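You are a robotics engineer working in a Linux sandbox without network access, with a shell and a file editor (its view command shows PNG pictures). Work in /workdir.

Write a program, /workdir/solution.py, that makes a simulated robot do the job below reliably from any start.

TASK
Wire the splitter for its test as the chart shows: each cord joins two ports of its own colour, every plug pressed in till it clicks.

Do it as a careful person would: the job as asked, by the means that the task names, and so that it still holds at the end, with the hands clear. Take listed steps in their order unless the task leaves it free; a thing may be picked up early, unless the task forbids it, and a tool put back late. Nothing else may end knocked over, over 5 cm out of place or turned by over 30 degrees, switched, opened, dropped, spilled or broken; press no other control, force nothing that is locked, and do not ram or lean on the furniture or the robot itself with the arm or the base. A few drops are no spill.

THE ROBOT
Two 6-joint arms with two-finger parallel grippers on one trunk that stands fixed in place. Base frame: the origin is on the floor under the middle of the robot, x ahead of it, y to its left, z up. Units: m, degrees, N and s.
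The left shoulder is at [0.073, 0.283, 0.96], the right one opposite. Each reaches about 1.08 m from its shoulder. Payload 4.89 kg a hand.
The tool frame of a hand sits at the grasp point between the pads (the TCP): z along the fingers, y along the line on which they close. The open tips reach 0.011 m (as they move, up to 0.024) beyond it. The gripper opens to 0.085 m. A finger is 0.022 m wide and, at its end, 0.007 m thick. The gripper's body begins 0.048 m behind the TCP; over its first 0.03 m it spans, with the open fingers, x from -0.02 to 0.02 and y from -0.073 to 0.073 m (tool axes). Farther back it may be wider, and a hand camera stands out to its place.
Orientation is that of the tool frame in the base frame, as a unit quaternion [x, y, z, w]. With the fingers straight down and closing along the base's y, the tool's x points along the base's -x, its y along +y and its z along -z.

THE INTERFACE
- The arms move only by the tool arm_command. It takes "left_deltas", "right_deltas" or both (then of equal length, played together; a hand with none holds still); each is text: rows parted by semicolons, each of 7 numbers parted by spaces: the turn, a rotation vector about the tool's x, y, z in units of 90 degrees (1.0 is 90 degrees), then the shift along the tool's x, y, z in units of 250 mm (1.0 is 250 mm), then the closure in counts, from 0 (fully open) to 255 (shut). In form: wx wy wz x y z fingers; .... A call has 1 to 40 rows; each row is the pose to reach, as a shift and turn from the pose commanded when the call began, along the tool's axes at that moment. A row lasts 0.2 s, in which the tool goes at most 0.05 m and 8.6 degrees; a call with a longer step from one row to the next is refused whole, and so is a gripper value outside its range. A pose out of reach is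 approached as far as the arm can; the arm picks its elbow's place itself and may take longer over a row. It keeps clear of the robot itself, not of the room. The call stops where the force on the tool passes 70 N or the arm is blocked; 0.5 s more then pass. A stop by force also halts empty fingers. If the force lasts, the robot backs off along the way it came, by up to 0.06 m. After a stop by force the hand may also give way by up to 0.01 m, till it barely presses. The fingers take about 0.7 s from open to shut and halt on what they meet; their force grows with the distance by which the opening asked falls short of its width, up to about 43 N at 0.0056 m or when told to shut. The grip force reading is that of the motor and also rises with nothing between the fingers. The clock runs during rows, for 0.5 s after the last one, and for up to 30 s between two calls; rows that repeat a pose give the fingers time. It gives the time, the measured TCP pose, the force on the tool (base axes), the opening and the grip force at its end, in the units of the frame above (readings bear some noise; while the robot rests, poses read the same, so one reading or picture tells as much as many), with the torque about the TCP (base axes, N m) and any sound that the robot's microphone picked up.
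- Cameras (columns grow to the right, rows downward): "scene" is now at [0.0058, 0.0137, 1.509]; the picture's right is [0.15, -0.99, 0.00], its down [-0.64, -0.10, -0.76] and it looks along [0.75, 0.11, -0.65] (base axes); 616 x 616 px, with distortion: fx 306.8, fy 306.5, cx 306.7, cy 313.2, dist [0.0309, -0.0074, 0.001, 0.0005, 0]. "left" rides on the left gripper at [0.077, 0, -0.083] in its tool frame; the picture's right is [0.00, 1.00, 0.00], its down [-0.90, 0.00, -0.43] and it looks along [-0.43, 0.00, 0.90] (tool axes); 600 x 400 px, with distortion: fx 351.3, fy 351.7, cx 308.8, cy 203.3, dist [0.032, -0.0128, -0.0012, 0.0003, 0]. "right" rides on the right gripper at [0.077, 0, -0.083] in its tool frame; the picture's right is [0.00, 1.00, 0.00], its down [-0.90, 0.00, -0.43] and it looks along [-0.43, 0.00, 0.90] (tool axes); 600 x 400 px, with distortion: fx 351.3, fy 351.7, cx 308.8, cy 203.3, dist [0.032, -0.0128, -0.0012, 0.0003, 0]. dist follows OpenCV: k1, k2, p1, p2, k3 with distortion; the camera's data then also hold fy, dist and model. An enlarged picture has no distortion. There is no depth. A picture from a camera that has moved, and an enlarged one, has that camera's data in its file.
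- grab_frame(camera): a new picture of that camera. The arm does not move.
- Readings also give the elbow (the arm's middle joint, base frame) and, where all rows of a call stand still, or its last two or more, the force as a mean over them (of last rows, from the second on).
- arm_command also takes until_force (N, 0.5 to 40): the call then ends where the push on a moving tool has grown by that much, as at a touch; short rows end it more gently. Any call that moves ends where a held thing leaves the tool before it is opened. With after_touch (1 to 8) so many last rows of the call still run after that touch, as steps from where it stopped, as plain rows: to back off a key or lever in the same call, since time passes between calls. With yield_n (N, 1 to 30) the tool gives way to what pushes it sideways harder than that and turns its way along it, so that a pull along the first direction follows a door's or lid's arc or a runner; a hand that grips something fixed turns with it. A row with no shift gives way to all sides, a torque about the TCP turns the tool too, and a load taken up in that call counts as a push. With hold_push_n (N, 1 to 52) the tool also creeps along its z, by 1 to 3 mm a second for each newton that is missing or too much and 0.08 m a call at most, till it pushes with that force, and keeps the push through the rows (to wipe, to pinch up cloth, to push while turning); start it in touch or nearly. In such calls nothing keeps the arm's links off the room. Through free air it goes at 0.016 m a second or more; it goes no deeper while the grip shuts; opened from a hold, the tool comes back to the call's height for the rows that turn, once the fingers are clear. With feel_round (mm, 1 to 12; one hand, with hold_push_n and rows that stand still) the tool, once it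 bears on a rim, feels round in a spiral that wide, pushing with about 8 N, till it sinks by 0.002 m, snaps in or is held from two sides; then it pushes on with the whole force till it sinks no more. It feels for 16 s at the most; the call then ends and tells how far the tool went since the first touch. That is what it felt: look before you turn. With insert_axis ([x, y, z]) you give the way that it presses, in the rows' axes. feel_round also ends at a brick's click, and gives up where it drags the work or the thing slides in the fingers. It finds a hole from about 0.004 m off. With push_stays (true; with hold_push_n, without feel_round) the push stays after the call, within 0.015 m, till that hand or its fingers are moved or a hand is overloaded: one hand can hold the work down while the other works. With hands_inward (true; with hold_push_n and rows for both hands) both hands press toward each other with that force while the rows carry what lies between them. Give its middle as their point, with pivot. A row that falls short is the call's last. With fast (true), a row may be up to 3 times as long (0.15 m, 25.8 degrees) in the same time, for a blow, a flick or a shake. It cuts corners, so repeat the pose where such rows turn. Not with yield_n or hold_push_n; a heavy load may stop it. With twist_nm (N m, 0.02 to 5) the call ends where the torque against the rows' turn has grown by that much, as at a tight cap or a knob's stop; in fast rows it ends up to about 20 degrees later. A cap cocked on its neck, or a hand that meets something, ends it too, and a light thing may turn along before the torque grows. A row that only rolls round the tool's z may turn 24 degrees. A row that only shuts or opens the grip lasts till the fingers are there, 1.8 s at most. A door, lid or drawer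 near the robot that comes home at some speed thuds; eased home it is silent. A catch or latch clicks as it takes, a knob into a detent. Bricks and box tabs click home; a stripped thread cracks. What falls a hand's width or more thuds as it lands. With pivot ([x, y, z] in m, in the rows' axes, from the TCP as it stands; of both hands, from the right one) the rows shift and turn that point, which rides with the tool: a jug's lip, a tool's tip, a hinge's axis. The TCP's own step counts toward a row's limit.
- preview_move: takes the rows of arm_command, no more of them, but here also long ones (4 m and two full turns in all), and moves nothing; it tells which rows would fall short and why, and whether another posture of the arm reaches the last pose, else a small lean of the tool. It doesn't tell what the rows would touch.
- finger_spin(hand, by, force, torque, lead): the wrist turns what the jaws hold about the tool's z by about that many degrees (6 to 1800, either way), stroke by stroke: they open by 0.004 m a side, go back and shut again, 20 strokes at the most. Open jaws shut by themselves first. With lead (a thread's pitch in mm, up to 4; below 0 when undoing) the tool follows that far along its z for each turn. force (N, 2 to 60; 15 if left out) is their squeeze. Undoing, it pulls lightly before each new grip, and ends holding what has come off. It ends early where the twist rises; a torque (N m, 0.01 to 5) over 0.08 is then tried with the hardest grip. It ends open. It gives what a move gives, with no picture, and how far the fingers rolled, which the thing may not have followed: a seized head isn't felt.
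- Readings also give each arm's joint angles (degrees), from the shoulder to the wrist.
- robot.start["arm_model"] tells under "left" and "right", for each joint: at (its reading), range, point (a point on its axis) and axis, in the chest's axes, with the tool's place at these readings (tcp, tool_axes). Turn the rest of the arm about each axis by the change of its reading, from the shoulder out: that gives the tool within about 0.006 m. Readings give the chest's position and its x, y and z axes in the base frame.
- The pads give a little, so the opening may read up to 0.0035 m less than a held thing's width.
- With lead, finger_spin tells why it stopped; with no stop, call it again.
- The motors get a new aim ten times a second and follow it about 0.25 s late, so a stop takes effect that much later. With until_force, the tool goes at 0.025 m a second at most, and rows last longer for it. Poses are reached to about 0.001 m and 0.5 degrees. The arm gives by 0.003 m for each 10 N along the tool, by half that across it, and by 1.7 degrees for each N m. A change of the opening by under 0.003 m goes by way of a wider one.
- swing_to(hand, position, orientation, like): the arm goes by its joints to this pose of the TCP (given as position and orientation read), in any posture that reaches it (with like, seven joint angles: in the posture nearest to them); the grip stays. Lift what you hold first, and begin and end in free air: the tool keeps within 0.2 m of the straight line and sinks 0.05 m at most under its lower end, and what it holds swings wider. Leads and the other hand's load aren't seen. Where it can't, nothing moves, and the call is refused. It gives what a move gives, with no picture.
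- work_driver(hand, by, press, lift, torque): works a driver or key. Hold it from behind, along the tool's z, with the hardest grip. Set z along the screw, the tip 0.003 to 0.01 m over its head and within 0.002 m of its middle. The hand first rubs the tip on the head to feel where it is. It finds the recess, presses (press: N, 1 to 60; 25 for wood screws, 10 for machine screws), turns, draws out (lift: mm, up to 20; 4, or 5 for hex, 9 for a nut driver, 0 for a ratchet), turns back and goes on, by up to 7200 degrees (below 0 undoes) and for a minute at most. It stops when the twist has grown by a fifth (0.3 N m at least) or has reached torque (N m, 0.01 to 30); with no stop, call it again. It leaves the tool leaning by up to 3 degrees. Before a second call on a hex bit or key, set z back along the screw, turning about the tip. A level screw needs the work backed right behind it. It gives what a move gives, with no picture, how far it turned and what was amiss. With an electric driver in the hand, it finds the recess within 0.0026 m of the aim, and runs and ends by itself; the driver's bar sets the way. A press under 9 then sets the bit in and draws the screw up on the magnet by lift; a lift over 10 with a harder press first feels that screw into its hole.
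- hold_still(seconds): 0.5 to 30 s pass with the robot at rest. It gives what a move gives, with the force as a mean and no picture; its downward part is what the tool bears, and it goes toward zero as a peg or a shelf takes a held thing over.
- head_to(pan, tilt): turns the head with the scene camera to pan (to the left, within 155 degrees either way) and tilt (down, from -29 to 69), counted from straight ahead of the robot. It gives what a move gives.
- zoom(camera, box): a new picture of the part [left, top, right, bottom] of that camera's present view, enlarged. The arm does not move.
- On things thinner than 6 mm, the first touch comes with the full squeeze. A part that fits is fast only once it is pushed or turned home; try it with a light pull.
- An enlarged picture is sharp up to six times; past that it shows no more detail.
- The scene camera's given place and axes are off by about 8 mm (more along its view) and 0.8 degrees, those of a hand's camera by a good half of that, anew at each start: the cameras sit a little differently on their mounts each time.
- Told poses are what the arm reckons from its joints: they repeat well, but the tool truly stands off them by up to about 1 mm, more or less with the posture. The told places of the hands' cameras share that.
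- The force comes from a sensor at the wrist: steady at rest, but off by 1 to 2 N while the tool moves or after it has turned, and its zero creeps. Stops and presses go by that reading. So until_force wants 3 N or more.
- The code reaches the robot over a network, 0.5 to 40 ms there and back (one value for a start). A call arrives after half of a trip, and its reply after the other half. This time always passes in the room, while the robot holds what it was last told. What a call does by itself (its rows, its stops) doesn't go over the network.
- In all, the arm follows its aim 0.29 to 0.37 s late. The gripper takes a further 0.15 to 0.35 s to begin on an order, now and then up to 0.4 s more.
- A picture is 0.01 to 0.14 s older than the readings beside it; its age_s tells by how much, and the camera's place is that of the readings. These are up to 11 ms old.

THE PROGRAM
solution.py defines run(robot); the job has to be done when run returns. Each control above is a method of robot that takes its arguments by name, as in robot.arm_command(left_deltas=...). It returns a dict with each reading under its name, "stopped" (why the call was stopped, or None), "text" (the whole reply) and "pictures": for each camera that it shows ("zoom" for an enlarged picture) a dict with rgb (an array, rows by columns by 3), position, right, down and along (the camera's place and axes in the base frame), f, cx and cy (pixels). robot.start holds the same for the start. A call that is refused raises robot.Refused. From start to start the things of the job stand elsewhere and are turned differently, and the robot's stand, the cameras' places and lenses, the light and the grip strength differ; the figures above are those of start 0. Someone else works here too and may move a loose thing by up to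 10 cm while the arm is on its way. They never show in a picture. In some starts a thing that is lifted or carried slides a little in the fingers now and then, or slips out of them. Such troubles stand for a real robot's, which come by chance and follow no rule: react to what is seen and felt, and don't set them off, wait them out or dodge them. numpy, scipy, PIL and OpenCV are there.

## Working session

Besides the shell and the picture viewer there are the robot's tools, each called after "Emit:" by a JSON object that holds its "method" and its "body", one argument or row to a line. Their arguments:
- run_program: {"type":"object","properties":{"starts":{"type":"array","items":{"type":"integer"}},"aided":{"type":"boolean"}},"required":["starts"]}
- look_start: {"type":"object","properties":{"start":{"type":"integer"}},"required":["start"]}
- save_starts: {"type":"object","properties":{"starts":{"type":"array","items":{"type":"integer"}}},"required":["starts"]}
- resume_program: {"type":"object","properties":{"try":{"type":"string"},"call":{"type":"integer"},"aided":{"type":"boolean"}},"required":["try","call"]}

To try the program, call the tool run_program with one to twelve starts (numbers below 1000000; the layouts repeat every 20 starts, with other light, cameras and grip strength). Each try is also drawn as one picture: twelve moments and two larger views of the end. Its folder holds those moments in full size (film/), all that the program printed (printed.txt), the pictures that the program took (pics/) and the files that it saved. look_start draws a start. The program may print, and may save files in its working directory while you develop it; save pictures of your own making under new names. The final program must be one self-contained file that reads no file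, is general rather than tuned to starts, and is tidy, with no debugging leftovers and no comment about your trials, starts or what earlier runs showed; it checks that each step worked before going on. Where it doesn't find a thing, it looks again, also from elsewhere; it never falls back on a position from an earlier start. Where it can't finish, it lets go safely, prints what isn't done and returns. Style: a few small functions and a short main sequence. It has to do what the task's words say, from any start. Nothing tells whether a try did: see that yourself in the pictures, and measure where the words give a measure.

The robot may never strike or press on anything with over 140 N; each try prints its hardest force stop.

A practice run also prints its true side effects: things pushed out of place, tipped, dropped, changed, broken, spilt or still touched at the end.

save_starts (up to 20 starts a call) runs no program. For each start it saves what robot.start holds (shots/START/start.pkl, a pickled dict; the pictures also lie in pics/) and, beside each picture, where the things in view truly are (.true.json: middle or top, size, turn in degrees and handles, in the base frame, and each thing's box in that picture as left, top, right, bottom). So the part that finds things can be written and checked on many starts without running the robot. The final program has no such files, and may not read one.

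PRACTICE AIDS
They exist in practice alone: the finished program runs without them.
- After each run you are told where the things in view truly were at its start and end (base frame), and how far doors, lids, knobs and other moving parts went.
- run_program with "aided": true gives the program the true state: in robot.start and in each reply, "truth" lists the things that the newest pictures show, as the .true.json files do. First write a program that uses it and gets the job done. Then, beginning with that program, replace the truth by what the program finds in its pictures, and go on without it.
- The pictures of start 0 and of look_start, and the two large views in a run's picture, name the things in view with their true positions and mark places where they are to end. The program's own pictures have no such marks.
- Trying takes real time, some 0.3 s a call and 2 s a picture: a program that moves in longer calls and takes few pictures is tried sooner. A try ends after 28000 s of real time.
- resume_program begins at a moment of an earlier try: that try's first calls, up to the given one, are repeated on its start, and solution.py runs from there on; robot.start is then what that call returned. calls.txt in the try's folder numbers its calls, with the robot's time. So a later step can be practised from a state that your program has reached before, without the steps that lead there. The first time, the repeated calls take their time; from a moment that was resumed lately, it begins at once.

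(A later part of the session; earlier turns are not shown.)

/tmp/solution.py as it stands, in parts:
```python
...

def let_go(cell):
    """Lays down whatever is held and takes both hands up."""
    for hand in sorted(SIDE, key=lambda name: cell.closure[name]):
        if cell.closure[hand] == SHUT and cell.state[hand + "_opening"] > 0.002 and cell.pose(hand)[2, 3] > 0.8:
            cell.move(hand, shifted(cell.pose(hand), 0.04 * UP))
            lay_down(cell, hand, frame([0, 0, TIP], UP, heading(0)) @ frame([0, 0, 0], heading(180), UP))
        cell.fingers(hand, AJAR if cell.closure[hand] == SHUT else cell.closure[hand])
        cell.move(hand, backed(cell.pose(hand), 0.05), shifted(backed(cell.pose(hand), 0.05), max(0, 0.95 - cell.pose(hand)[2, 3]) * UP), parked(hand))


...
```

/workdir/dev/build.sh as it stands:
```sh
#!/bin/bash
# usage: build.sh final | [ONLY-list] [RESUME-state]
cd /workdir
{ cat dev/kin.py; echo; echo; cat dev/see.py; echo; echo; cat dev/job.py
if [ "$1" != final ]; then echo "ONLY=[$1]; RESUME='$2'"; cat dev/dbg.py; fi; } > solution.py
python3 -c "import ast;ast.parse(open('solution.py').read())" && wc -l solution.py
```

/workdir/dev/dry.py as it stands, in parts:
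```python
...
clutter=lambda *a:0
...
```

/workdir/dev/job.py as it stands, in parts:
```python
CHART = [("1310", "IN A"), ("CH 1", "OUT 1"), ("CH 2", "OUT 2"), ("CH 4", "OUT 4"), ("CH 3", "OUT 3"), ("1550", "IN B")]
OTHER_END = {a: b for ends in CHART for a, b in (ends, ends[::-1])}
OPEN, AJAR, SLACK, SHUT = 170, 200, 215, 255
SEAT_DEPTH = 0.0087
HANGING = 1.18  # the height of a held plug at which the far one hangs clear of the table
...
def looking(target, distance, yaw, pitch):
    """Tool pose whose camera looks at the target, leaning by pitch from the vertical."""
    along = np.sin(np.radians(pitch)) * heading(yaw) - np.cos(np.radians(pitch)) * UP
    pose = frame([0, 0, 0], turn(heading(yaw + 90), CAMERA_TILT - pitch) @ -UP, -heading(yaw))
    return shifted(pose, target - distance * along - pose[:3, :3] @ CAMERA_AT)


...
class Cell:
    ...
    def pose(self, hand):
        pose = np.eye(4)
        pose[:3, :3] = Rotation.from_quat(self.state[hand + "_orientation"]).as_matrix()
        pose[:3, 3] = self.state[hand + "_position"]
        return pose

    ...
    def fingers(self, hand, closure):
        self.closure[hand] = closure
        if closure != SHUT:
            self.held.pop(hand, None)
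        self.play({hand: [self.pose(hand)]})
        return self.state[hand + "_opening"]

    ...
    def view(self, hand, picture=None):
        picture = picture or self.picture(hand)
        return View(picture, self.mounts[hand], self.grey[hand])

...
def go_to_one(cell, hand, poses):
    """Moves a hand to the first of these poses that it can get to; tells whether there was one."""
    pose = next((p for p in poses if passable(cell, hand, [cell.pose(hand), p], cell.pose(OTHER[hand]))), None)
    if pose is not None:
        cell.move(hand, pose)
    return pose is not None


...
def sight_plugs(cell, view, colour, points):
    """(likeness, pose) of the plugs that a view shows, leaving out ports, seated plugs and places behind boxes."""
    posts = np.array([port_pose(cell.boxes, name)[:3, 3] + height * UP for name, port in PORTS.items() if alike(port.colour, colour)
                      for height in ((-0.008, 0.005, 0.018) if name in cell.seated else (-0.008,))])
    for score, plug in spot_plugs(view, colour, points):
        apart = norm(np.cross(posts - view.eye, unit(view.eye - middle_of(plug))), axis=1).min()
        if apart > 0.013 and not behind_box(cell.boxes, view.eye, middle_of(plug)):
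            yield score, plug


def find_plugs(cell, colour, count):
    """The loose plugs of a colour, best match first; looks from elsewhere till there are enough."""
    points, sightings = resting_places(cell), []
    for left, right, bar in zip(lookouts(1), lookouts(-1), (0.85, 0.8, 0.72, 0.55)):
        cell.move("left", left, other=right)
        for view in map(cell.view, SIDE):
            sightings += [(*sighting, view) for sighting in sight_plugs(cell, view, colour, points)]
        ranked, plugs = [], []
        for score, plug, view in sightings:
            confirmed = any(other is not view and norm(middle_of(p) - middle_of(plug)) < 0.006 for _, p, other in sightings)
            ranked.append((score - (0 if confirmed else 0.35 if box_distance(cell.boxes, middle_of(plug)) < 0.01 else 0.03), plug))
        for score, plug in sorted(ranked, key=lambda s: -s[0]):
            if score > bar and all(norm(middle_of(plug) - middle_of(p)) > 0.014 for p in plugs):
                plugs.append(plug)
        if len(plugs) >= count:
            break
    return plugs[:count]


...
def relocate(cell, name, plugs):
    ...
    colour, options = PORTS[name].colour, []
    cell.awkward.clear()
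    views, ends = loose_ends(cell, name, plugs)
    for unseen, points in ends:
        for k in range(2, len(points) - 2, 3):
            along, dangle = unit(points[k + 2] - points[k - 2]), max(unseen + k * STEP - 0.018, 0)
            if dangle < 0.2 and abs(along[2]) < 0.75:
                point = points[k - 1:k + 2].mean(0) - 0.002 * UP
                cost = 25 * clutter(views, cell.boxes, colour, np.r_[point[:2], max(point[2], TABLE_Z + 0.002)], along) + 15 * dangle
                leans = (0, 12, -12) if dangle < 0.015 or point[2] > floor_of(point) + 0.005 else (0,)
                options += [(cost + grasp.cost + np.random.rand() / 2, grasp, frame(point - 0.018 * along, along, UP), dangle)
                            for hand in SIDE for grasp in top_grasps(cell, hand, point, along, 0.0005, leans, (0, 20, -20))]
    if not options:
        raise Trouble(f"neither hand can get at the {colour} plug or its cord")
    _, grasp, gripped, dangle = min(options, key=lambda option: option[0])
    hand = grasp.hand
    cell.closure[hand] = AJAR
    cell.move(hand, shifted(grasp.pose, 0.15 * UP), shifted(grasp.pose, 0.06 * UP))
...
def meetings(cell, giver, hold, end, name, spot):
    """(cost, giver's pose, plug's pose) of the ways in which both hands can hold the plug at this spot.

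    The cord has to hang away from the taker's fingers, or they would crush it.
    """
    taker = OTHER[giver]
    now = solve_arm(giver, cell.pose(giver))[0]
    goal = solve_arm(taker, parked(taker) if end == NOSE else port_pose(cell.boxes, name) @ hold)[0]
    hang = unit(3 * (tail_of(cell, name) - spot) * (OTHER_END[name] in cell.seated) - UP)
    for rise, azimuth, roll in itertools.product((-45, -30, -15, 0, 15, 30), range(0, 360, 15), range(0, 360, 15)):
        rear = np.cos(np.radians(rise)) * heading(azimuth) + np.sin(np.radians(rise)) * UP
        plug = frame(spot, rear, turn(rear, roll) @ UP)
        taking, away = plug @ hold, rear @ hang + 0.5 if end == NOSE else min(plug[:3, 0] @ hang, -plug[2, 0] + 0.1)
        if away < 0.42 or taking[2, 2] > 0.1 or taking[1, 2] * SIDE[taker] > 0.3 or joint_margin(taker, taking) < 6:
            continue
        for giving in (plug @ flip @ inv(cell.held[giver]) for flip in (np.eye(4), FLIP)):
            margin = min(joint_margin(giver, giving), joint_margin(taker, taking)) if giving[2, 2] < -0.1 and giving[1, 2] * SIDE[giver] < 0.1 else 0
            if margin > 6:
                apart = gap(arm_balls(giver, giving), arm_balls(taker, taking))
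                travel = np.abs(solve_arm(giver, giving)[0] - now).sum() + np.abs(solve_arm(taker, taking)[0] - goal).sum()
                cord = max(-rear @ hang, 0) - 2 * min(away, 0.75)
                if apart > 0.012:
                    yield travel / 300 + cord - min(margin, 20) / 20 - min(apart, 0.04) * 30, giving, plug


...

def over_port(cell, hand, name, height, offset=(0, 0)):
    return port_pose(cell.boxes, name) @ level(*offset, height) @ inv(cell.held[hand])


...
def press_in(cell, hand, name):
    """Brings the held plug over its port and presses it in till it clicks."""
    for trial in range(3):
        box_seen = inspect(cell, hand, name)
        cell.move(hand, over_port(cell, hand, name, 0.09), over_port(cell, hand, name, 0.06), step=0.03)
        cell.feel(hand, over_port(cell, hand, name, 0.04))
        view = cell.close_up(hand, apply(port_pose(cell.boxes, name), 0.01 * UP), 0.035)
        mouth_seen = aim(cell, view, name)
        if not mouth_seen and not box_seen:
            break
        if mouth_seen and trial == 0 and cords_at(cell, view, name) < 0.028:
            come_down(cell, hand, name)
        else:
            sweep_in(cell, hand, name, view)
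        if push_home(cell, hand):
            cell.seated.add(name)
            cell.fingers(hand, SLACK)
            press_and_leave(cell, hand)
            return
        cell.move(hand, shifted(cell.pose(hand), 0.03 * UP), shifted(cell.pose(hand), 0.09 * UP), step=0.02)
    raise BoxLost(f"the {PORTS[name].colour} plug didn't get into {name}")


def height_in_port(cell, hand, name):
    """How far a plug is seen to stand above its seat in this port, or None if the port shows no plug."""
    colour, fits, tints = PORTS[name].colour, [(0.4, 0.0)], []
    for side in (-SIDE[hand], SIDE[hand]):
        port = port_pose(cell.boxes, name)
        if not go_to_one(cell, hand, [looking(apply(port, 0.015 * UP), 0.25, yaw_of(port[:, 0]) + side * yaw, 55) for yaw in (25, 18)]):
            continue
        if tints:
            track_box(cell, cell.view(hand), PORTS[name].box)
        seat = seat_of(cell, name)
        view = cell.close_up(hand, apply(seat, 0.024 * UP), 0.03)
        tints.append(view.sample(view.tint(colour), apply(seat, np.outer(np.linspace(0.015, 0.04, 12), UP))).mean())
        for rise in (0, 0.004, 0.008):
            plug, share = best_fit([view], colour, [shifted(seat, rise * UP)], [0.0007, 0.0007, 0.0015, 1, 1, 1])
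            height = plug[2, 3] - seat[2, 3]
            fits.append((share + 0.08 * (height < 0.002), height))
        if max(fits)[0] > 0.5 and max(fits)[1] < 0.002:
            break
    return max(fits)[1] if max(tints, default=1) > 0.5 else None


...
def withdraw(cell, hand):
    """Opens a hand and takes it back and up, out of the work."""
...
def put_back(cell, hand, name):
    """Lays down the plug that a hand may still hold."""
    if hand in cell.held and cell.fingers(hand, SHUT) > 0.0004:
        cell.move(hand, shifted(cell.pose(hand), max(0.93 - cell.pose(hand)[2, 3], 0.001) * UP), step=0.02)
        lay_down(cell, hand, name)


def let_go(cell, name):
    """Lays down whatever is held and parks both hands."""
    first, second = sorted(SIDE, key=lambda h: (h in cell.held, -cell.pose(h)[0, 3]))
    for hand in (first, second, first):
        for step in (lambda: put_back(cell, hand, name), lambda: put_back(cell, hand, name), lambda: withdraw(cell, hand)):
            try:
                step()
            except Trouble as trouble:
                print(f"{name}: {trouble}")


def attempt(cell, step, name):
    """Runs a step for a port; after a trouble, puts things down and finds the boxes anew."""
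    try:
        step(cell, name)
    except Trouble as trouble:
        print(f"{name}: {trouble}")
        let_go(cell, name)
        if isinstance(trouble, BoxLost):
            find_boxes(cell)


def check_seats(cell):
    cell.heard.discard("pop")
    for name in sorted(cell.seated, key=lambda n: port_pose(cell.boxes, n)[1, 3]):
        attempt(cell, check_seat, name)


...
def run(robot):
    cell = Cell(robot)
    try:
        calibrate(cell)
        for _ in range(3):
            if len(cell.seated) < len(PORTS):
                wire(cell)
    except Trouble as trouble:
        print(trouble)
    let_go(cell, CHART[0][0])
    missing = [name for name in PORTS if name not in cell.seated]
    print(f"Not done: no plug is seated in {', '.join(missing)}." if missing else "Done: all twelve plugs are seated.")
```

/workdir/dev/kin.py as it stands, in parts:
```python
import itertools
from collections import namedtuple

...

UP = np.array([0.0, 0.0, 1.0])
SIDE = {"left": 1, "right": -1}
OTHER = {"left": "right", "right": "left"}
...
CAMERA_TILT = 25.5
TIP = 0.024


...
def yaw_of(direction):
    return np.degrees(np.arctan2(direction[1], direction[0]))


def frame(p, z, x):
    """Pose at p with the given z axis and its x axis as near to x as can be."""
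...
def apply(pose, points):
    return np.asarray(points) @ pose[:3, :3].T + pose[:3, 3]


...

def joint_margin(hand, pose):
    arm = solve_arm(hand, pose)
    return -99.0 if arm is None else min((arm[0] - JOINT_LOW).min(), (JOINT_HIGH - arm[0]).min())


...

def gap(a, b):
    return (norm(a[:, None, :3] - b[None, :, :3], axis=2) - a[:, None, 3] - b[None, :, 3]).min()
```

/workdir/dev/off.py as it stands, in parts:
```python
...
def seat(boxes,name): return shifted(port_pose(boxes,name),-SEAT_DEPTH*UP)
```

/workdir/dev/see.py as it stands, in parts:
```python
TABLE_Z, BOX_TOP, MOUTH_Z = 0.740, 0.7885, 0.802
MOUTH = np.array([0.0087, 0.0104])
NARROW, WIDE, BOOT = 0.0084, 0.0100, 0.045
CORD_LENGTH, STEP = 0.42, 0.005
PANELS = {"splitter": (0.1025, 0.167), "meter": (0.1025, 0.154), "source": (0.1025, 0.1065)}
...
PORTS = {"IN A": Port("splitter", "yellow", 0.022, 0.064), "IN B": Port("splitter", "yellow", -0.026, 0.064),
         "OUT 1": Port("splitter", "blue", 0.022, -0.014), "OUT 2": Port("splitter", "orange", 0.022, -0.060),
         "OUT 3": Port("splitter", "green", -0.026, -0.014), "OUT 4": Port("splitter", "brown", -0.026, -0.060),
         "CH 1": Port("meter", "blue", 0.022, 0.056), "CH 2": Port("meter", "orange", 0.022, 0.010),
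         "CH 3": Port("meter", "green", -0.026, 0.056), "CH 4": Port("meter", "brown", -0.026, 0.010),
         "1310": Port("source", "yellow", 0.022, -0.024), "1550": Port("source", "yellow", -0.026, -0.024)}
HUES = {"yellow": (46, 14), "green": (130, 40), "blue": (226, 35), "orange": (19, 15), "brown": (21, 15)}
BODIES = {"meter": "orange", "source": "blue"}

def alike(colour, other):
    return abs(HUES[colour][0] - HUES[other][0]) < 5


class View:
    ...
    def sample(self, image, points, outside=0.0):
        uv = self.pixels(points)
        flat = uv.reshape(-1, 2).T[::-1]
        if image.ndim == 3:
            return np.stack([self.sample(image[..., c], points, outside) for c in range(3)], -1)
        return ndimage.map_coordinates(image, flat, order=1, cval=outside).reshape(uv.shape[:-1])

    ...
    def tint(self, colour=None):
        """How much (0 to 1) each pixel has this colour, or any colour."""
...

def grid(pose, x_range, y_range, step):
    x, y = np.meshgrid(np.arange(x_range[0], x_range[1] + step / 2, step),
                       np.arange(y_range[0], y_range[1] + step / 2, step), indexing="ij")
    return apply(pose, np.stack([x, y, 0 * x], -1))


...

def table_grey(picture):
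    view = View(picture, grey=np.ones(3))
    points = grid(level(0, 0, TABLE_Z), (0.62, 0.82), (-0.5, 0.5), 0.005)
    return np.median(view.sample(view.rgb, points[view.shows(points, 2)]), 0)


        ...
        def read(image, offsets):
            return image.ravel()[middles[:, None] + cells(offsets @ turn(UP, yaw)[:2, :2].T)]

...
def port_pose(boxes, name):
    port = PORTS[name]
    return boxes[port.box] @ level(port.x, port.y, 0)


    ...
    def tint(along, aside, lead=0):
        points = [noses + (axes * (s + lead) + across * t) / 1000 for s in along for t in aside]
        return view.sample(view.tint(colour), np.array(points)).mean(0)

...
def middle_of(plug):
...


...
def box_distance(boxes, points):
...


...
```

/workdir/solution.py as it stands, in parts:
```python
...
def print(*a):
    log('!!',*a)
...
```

```bash
cd /workdir && python3 - <<'E'
def edit(p,pairs):
    s=open(p).read()
    for a,b in pairs:
        assert s.count(a)==1,(a,s.count(a)); s=s.replace(a,b)
    open(p,'w').write(s)
edit('dev/job.py',[
('''        tints.append(view.sample(view.tint(colour), apply(seat, np.outer(np.linspace(0.015, 0.04, 12), UP))).mean())
''','''        body = grid(frame(seat[:3, 3], seat[:3, 0], UP), (0.015, 0.04), (-0.003, 0.003), 0.002)
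        tints.append(view.sample(view.tint(colour), body).max(1).mean())
'''),
('''        if max(fits)[0] > 0.5 and max(fits)[1] < 0.002:
''','''        if max(tints) > 0.5 and max(fits)[0] > 0.5 and max(fits)[1] < 0.002:
'''),
('''    if hand in cell.held and cell.fingers(hand, SHUT) > 0.0004:
''','''    if name and hand in cell.held and cell.fingers(hand, SHUT) > 0.0004:
'''),
('''def let_go(cell, name):
    """Lays down whatever is held and parks both hands."""
    first, second = sorted(SIDE, key=lambda h: (h in cell.held, -cell.pose(h)[0, 3]))
    for hand in (first, second, first):
        for step in (lambda: put_back(cell, hand, name), lambda: put_back(cell, hand, name), lambda: withdraw(cell, hand)):
            try:
                step()
            except Trouble as trouble:
                print(f"{name}: {trouble}")
''','''def let_go(cell, name=None):
    """Lays down the plug for this port, if a hand holds it, and parks both hands. A step that fails is tried again."""
    first, second = sorted(SIDE, key=lambda h: (h in cell.held, -cell.pose(h)[0, 3]))
    for hand in (first, second, first):
        for step, *arguments in ((put_back, name), (put_back, name), (withdraw,)):
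            try:
                step(cell, hand, *arguments)
            except Trouble as trouble:
                print(f"Letting go: {trouble}")
'''),
('''        step(cell, name)
    except Trouble as trouble:
''','''        step(cell, name)
    except Exception as trouble:
'''),
('"""Runs a step for a port; after a trouble, puts things down and finds the boxes anew."""','"""Runs a step for a port; if it fails in any way, puts things down and, where needed, finds the boxes anew."""'),
('let_go(cell, CHART[0][0])','let_go(cell)'),
('''CHART = [("1310"''','''# The job

CHART = [("1310"'''),
('OPEN, AJAR, SLACK, SHUT = 170, 200, 215, 255\n','OPEN, AJAR, SLACK, SHUT = 170, 200, 215, 255  # closures of the fingers\n'),
('''def check_seats(cell):
''','''def check_seats(cell):
    """Looks at every plug that has been pressed in."""
'''),
('''            margin = min(joint_margin(giver, giving), joint_margin(taker, taking)) if giving[2, 2] < -0.1 and giving[1, 2] * SIDE[giver] < 0.1 else 0
            if margin > 6:
''','''            if giving[2, 2] >= -0.1 or giving[1, 2] * SIDE[giver] >= 0.1:
                continue
            margin = min(joint_margin(giver, giving), joint_margin(taker, taking))
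            if margin > 6:
'''),
('''def over_port(cell, hand, name, height, offset=(0, 0)):
''','''def over_port(cell, hand, name, height, offset=(0, 0)):
    """The tool pose that holds the plug upright, with its nose at this height over a mouth."""
'''),
])
edit('dev/kin.py',[
('import itertools\n','''"""Wires the splitter for its test: twelve plugs, each pressed into its port till it clicks.

The hand cameras measure the boxes and their own mounts from the ports. Then, port by port, one hand takes a plug
from the table and passes it to the other, which presses it in. Poses are 4 x 4 matrices in the base frame; a
plug's frame sits at the tip of its nose, with z toward its cord.
"""
import itertools
'''),
('UP = np.array([0.0, 0.0, 1.0])\n','# Geometry and the arms\n\nUP = np.array([0.0, 0.0, 1.0])\n'),
('TIP = 0.024\n','TIP = 0.024  # how far the fingertips reach beyond the TCP\n'),
('def joint_margin(hand, pose):\n','def joint_margin(hand, pose):\n    """Degrees between the arm\'s joints and their nearest stop; negative out of reach."""\n'),
('def gap(a, b):\n','def gap(a, b):\n    """The least distance between two sets of spheres."""\n'),
])
edit('dev/see.py',[
('TABLE_Z, BOX_TOP, MOUTH_Z = 0.740','# Seeing boxes, ports, plugs and cords\n\nTABLE_Z, BOX_TOP, MOUTH_Z = 0.740'),
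('NARROW, WIDE, BOOT = 0.0084, 0.0100, 0.045\n','NARROW, WIDE, BOOT = 0.0084, 0.0100, 0.045  # a plug\'s two widths, and its length to the end of its boot\n'),
('"orange": (19, 15), "brown": (21, 15)}\n','"orange": (19, 15), "brown": (21, 15)}  # middle, width\n'),
('def grid(pose, x_range, y_range, step):\n','def grid(pose, x_range, y_range, step):\n    """Points all over a rectangle in a pose\'s xy plane."""\n'),
('def table_grey(picture):\n','def table_grey(picture):\n    """The table\'s colour in a picture, for the white balance."""\n'),
])
E
dev/build.sh final; python3 -m pyflakes solution.py 2>&1 | head; awk 'length>130{print FILENAME":"FNR": "length}' dev/kin.py dev/see.py dev/job.py; python3 - <<'E'
import ast,re
s=open('/workdir/solution.py').read(); t=ast.parse(s)
names=[n.name for n in ast.walk(t) if isinstance(n,(ast.FunctionDef,ast.ClassDef))]+[x.id for n in t.body if isinstance(n,ast.Assign) for x in ast.walk(n.targets[0]) if isinstance(x,ast.Name)]
print('used once:',[n for n in names if len(re.findall(r'\b'+n+r'\b',s))<2])
print('attrs:',[a for a in set(re.findall(r'self\.(\w+)',s)) if len(re.findall(r'\.'+a+r'\b',s))<2])
print(re.findall(r'open\(|pickle|imwrite|truth|start \d|trial',s))
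E
```

```text
1517 solution.py
python3.13: No module named pyflakes
dev/job.py:251: 132
dev/job.py:269: 131
dev/job.py:562: 133
dev/job.py:795: 136
used once: ['run']
attrs: ['kept_apart', 'rows']
['trial', 'trial']
```

```bash
cd /workdir && sed -n '251p;269p;562p;795p' dev/job.py && python3 - <<'E'
def edit(p,pairs):
    s=open(p).read()
    for a,b in pairs:
        assert s.count(a)==1,(a,s.count(a)); s=s.replace(a,b)
    open(p,'w').write(s)
edit('dev/job.py',[
('''    posts = np.array([port_pose(cell.boxes, name)[:3, 3] + height * UP for name, port in PORTS.items() if alike(port.colour, colour)
''','''    posts = np.array([port_pose(cell.boxes, name)[:3, 3] + height * UP for name in PORTS if alike(PORTS[name].colour, colour)
'''),
('''            ranked.append((score - (0 if confirmed else 0.35 if box_distance(cell.boxes, middle_of(plug)) < 0.01 else 0.03), plug))
''','''            doubt = 0.35 if box_distance(cell.boxes, middle_of(plug)) < 0.01 else 0.03
            ranked.append((score if confirmed else score - doubt, plug))
'''),
('''                cost = 25 * clutter(views, cell.boxes, colour, np.r_[point[:2], max(point[2], TABLE_Z + 0.002)], along) + 15 * dangle
''','''                crowd = clutter(views, cell.boxes, colour, np.r_[point[:2], max(point[2], TABLE_Z + 0.002)], along)
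                cost = 25 * crowd + 15 * dangle
'''),
('''        if not go_to_one(cell, hand, [looking(apply(port, 0.015 * UP), 0.25, yaw_of(port[:, 0]) + side * yaw, 55) for yaw in (25, 18)]):
''','''        poses = [looking(apply(port, 0.015 * UP), 0.25, yaw_of(port[:, 0]) + side * yaw, 55) for yaw in (25, 18)]
        if not go_to_one(cell, hand, poses):
'''),
('    for trial in range(3):\n','    for misses in range(3):\n'),
('mouth_seen and trial == 0 and','mouth_seen and not misses and'),
])
E
python3 dev/dry.py 3 24 | tail -5; dev/build.sh final; cp dev/job.py dev/job_v8.py; cp dev/see.py dev/see_v8.py; cp dev/kin.py dev/kin_v8.py; cp solution.py dev/solution_v8.py; python3 - <<'E'
# every global name that the file uses must be defined
import ast,builtins,symtable
s=open('/workdir/solution.py').read(); g={}; exec(compile(s,'s','exec'),g)
def walk(t):
    for x in t.get_symbols():
        if x.is_global() and x.is_referenced() and x.get_name() not in g and not hasattr(builtins,x.get_name()): print('undefined',x.get_name(),t.get_name())
    for c in t.get_children(): walk(c)
walk(symtable.symtable(s,'s','exec')); print('names ok')
E
tail -75 solution.py
```

```text
    posts = np.array([port_pose(cell.boxes, name)[:3, 3] + height * UP for name, port in PORTS.items() if alike(port.colour, colour)
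            ranked.append((score - (0 if confirmed else 0.35 if box_distance(cell.boxes, middle_of(plug)) < 0.01 else 0.03), plug))
                cost = 25 * clutter(views, cell.boxes, colour, np.r_[point[:2], max(point[2], TABLE_Z + 0.002)], along) + 15 * dangle
        if not go_to_one(cell, hand, [looking(apply(port, 0.015 * UP), 0.25, yaw_of(port[:, 0]) + side * yaw, 55) for yaw in (25, 18)]):
Counter({'ok': 24})
max cord stretch [0.332 0.332 0.332 0.332 0.354]
1520 solution.py
undefined x top
undefined side top
undefined y top
undefined z top
undefined r top
undefined k top
undefined count top
undefined ends top
undefined a top
undefined b top
names ok
        draw_out(cell, hand, name)
    press_in(cell, hand, name)
    check_seat(cell, name, hand)


def withdraw(cell, hand):
    """Opens a hand and takes it back and up, out of the work."""
    if cell.closure[hand] == SHUT:
        cell.fingers(hand, AJAR)
    if norm(cell.pose(hand) - parked(hand)) < 0.03:
        return
    back = backed(cell.pose(hand), 0.06 if cell.pose(hand)[2, 3] < 1.02 else 0.001)
    stops = [back, shifted(back, max(0.96 - back[2, 3], 0) * UP)]
    cell.move(hand, *(pose for pose in stops if joint_margin(hand, pose) > 0), parked(hand), step=0.03)


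def put_back(cell, hand, name):
    """Lays down the plug that a hand may still hold."""
    if name and hand in cell.held and cell.fingers(hand, SHUT) > 0.0004:
        cell.move(hand, shifted(cell.pose(hand), max(0.93 - cell.pose(hand)[2, 3], 0.001) * UP), step=0.02)
        lay_down(cell, hand, name)


def let_go(cell, name=None):
    """Lays down the plug for this port, if a hand holds it, and parks both hands. A step that fails is tried again."""
    first, second = sorted(SIDE, key=lambda h: (h in cell.held, -cell.pose(h)[0, 3]))
    for hand in (first, second, first):
        for step, *arguments in ((put_back, name), (put_back, name), (withdraw,)):
            try:
                step(cell, hand, *arguments)
            except Trouble as trouble:
                print(f"Letting go: {trouble}")


def attempt(cell, step, name):
    """Runs a step for a port; if it fails in any way, puts things down and, where needed, finds the boxes anew."""
    try:
        step(cell, name)
    except Exception as trouble:
        print(f"{name}: {trouble}")
        let_go(cell, name)
        if isinstance(trouble, BoxLost):
            find_boxes(cell)


def check_seats(cell):
    """Looks at every plug that has been pressed in."""
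    cell.heard.discard("pop")
    for name in sorted(cell.seated, key=lambda n: port_pose(cell.boxes, n)[1, 3]):
        attempt(cell, check_seat, name)


def wire(cell):
    """Goes through the chart once and seats what is missing."""
    for name in itertools.chain(*CHART):
        for _ in range(7):
            if name not in cell.seated:
                attempt(cell, connect, name)
            if "pop" in cell.heard:
                check_seats(cell)
    check_seats(cell)


def run(robot):
    cell = Cell(robot)
    try:
        calibrate(cell)
        for _ in range(3):
            if len(cell.seated) < len(PORTS):
                wire(cell)
    except Trouble as trouble:
        print(trouble)
    let_go(cell)
    missing = [name for name in PORTS if name not in cell.seated]
    print(f"Not done: no plug is seated in {', '.join(missing)}." if missing else "Done: all twelve plugs are seated.")
```

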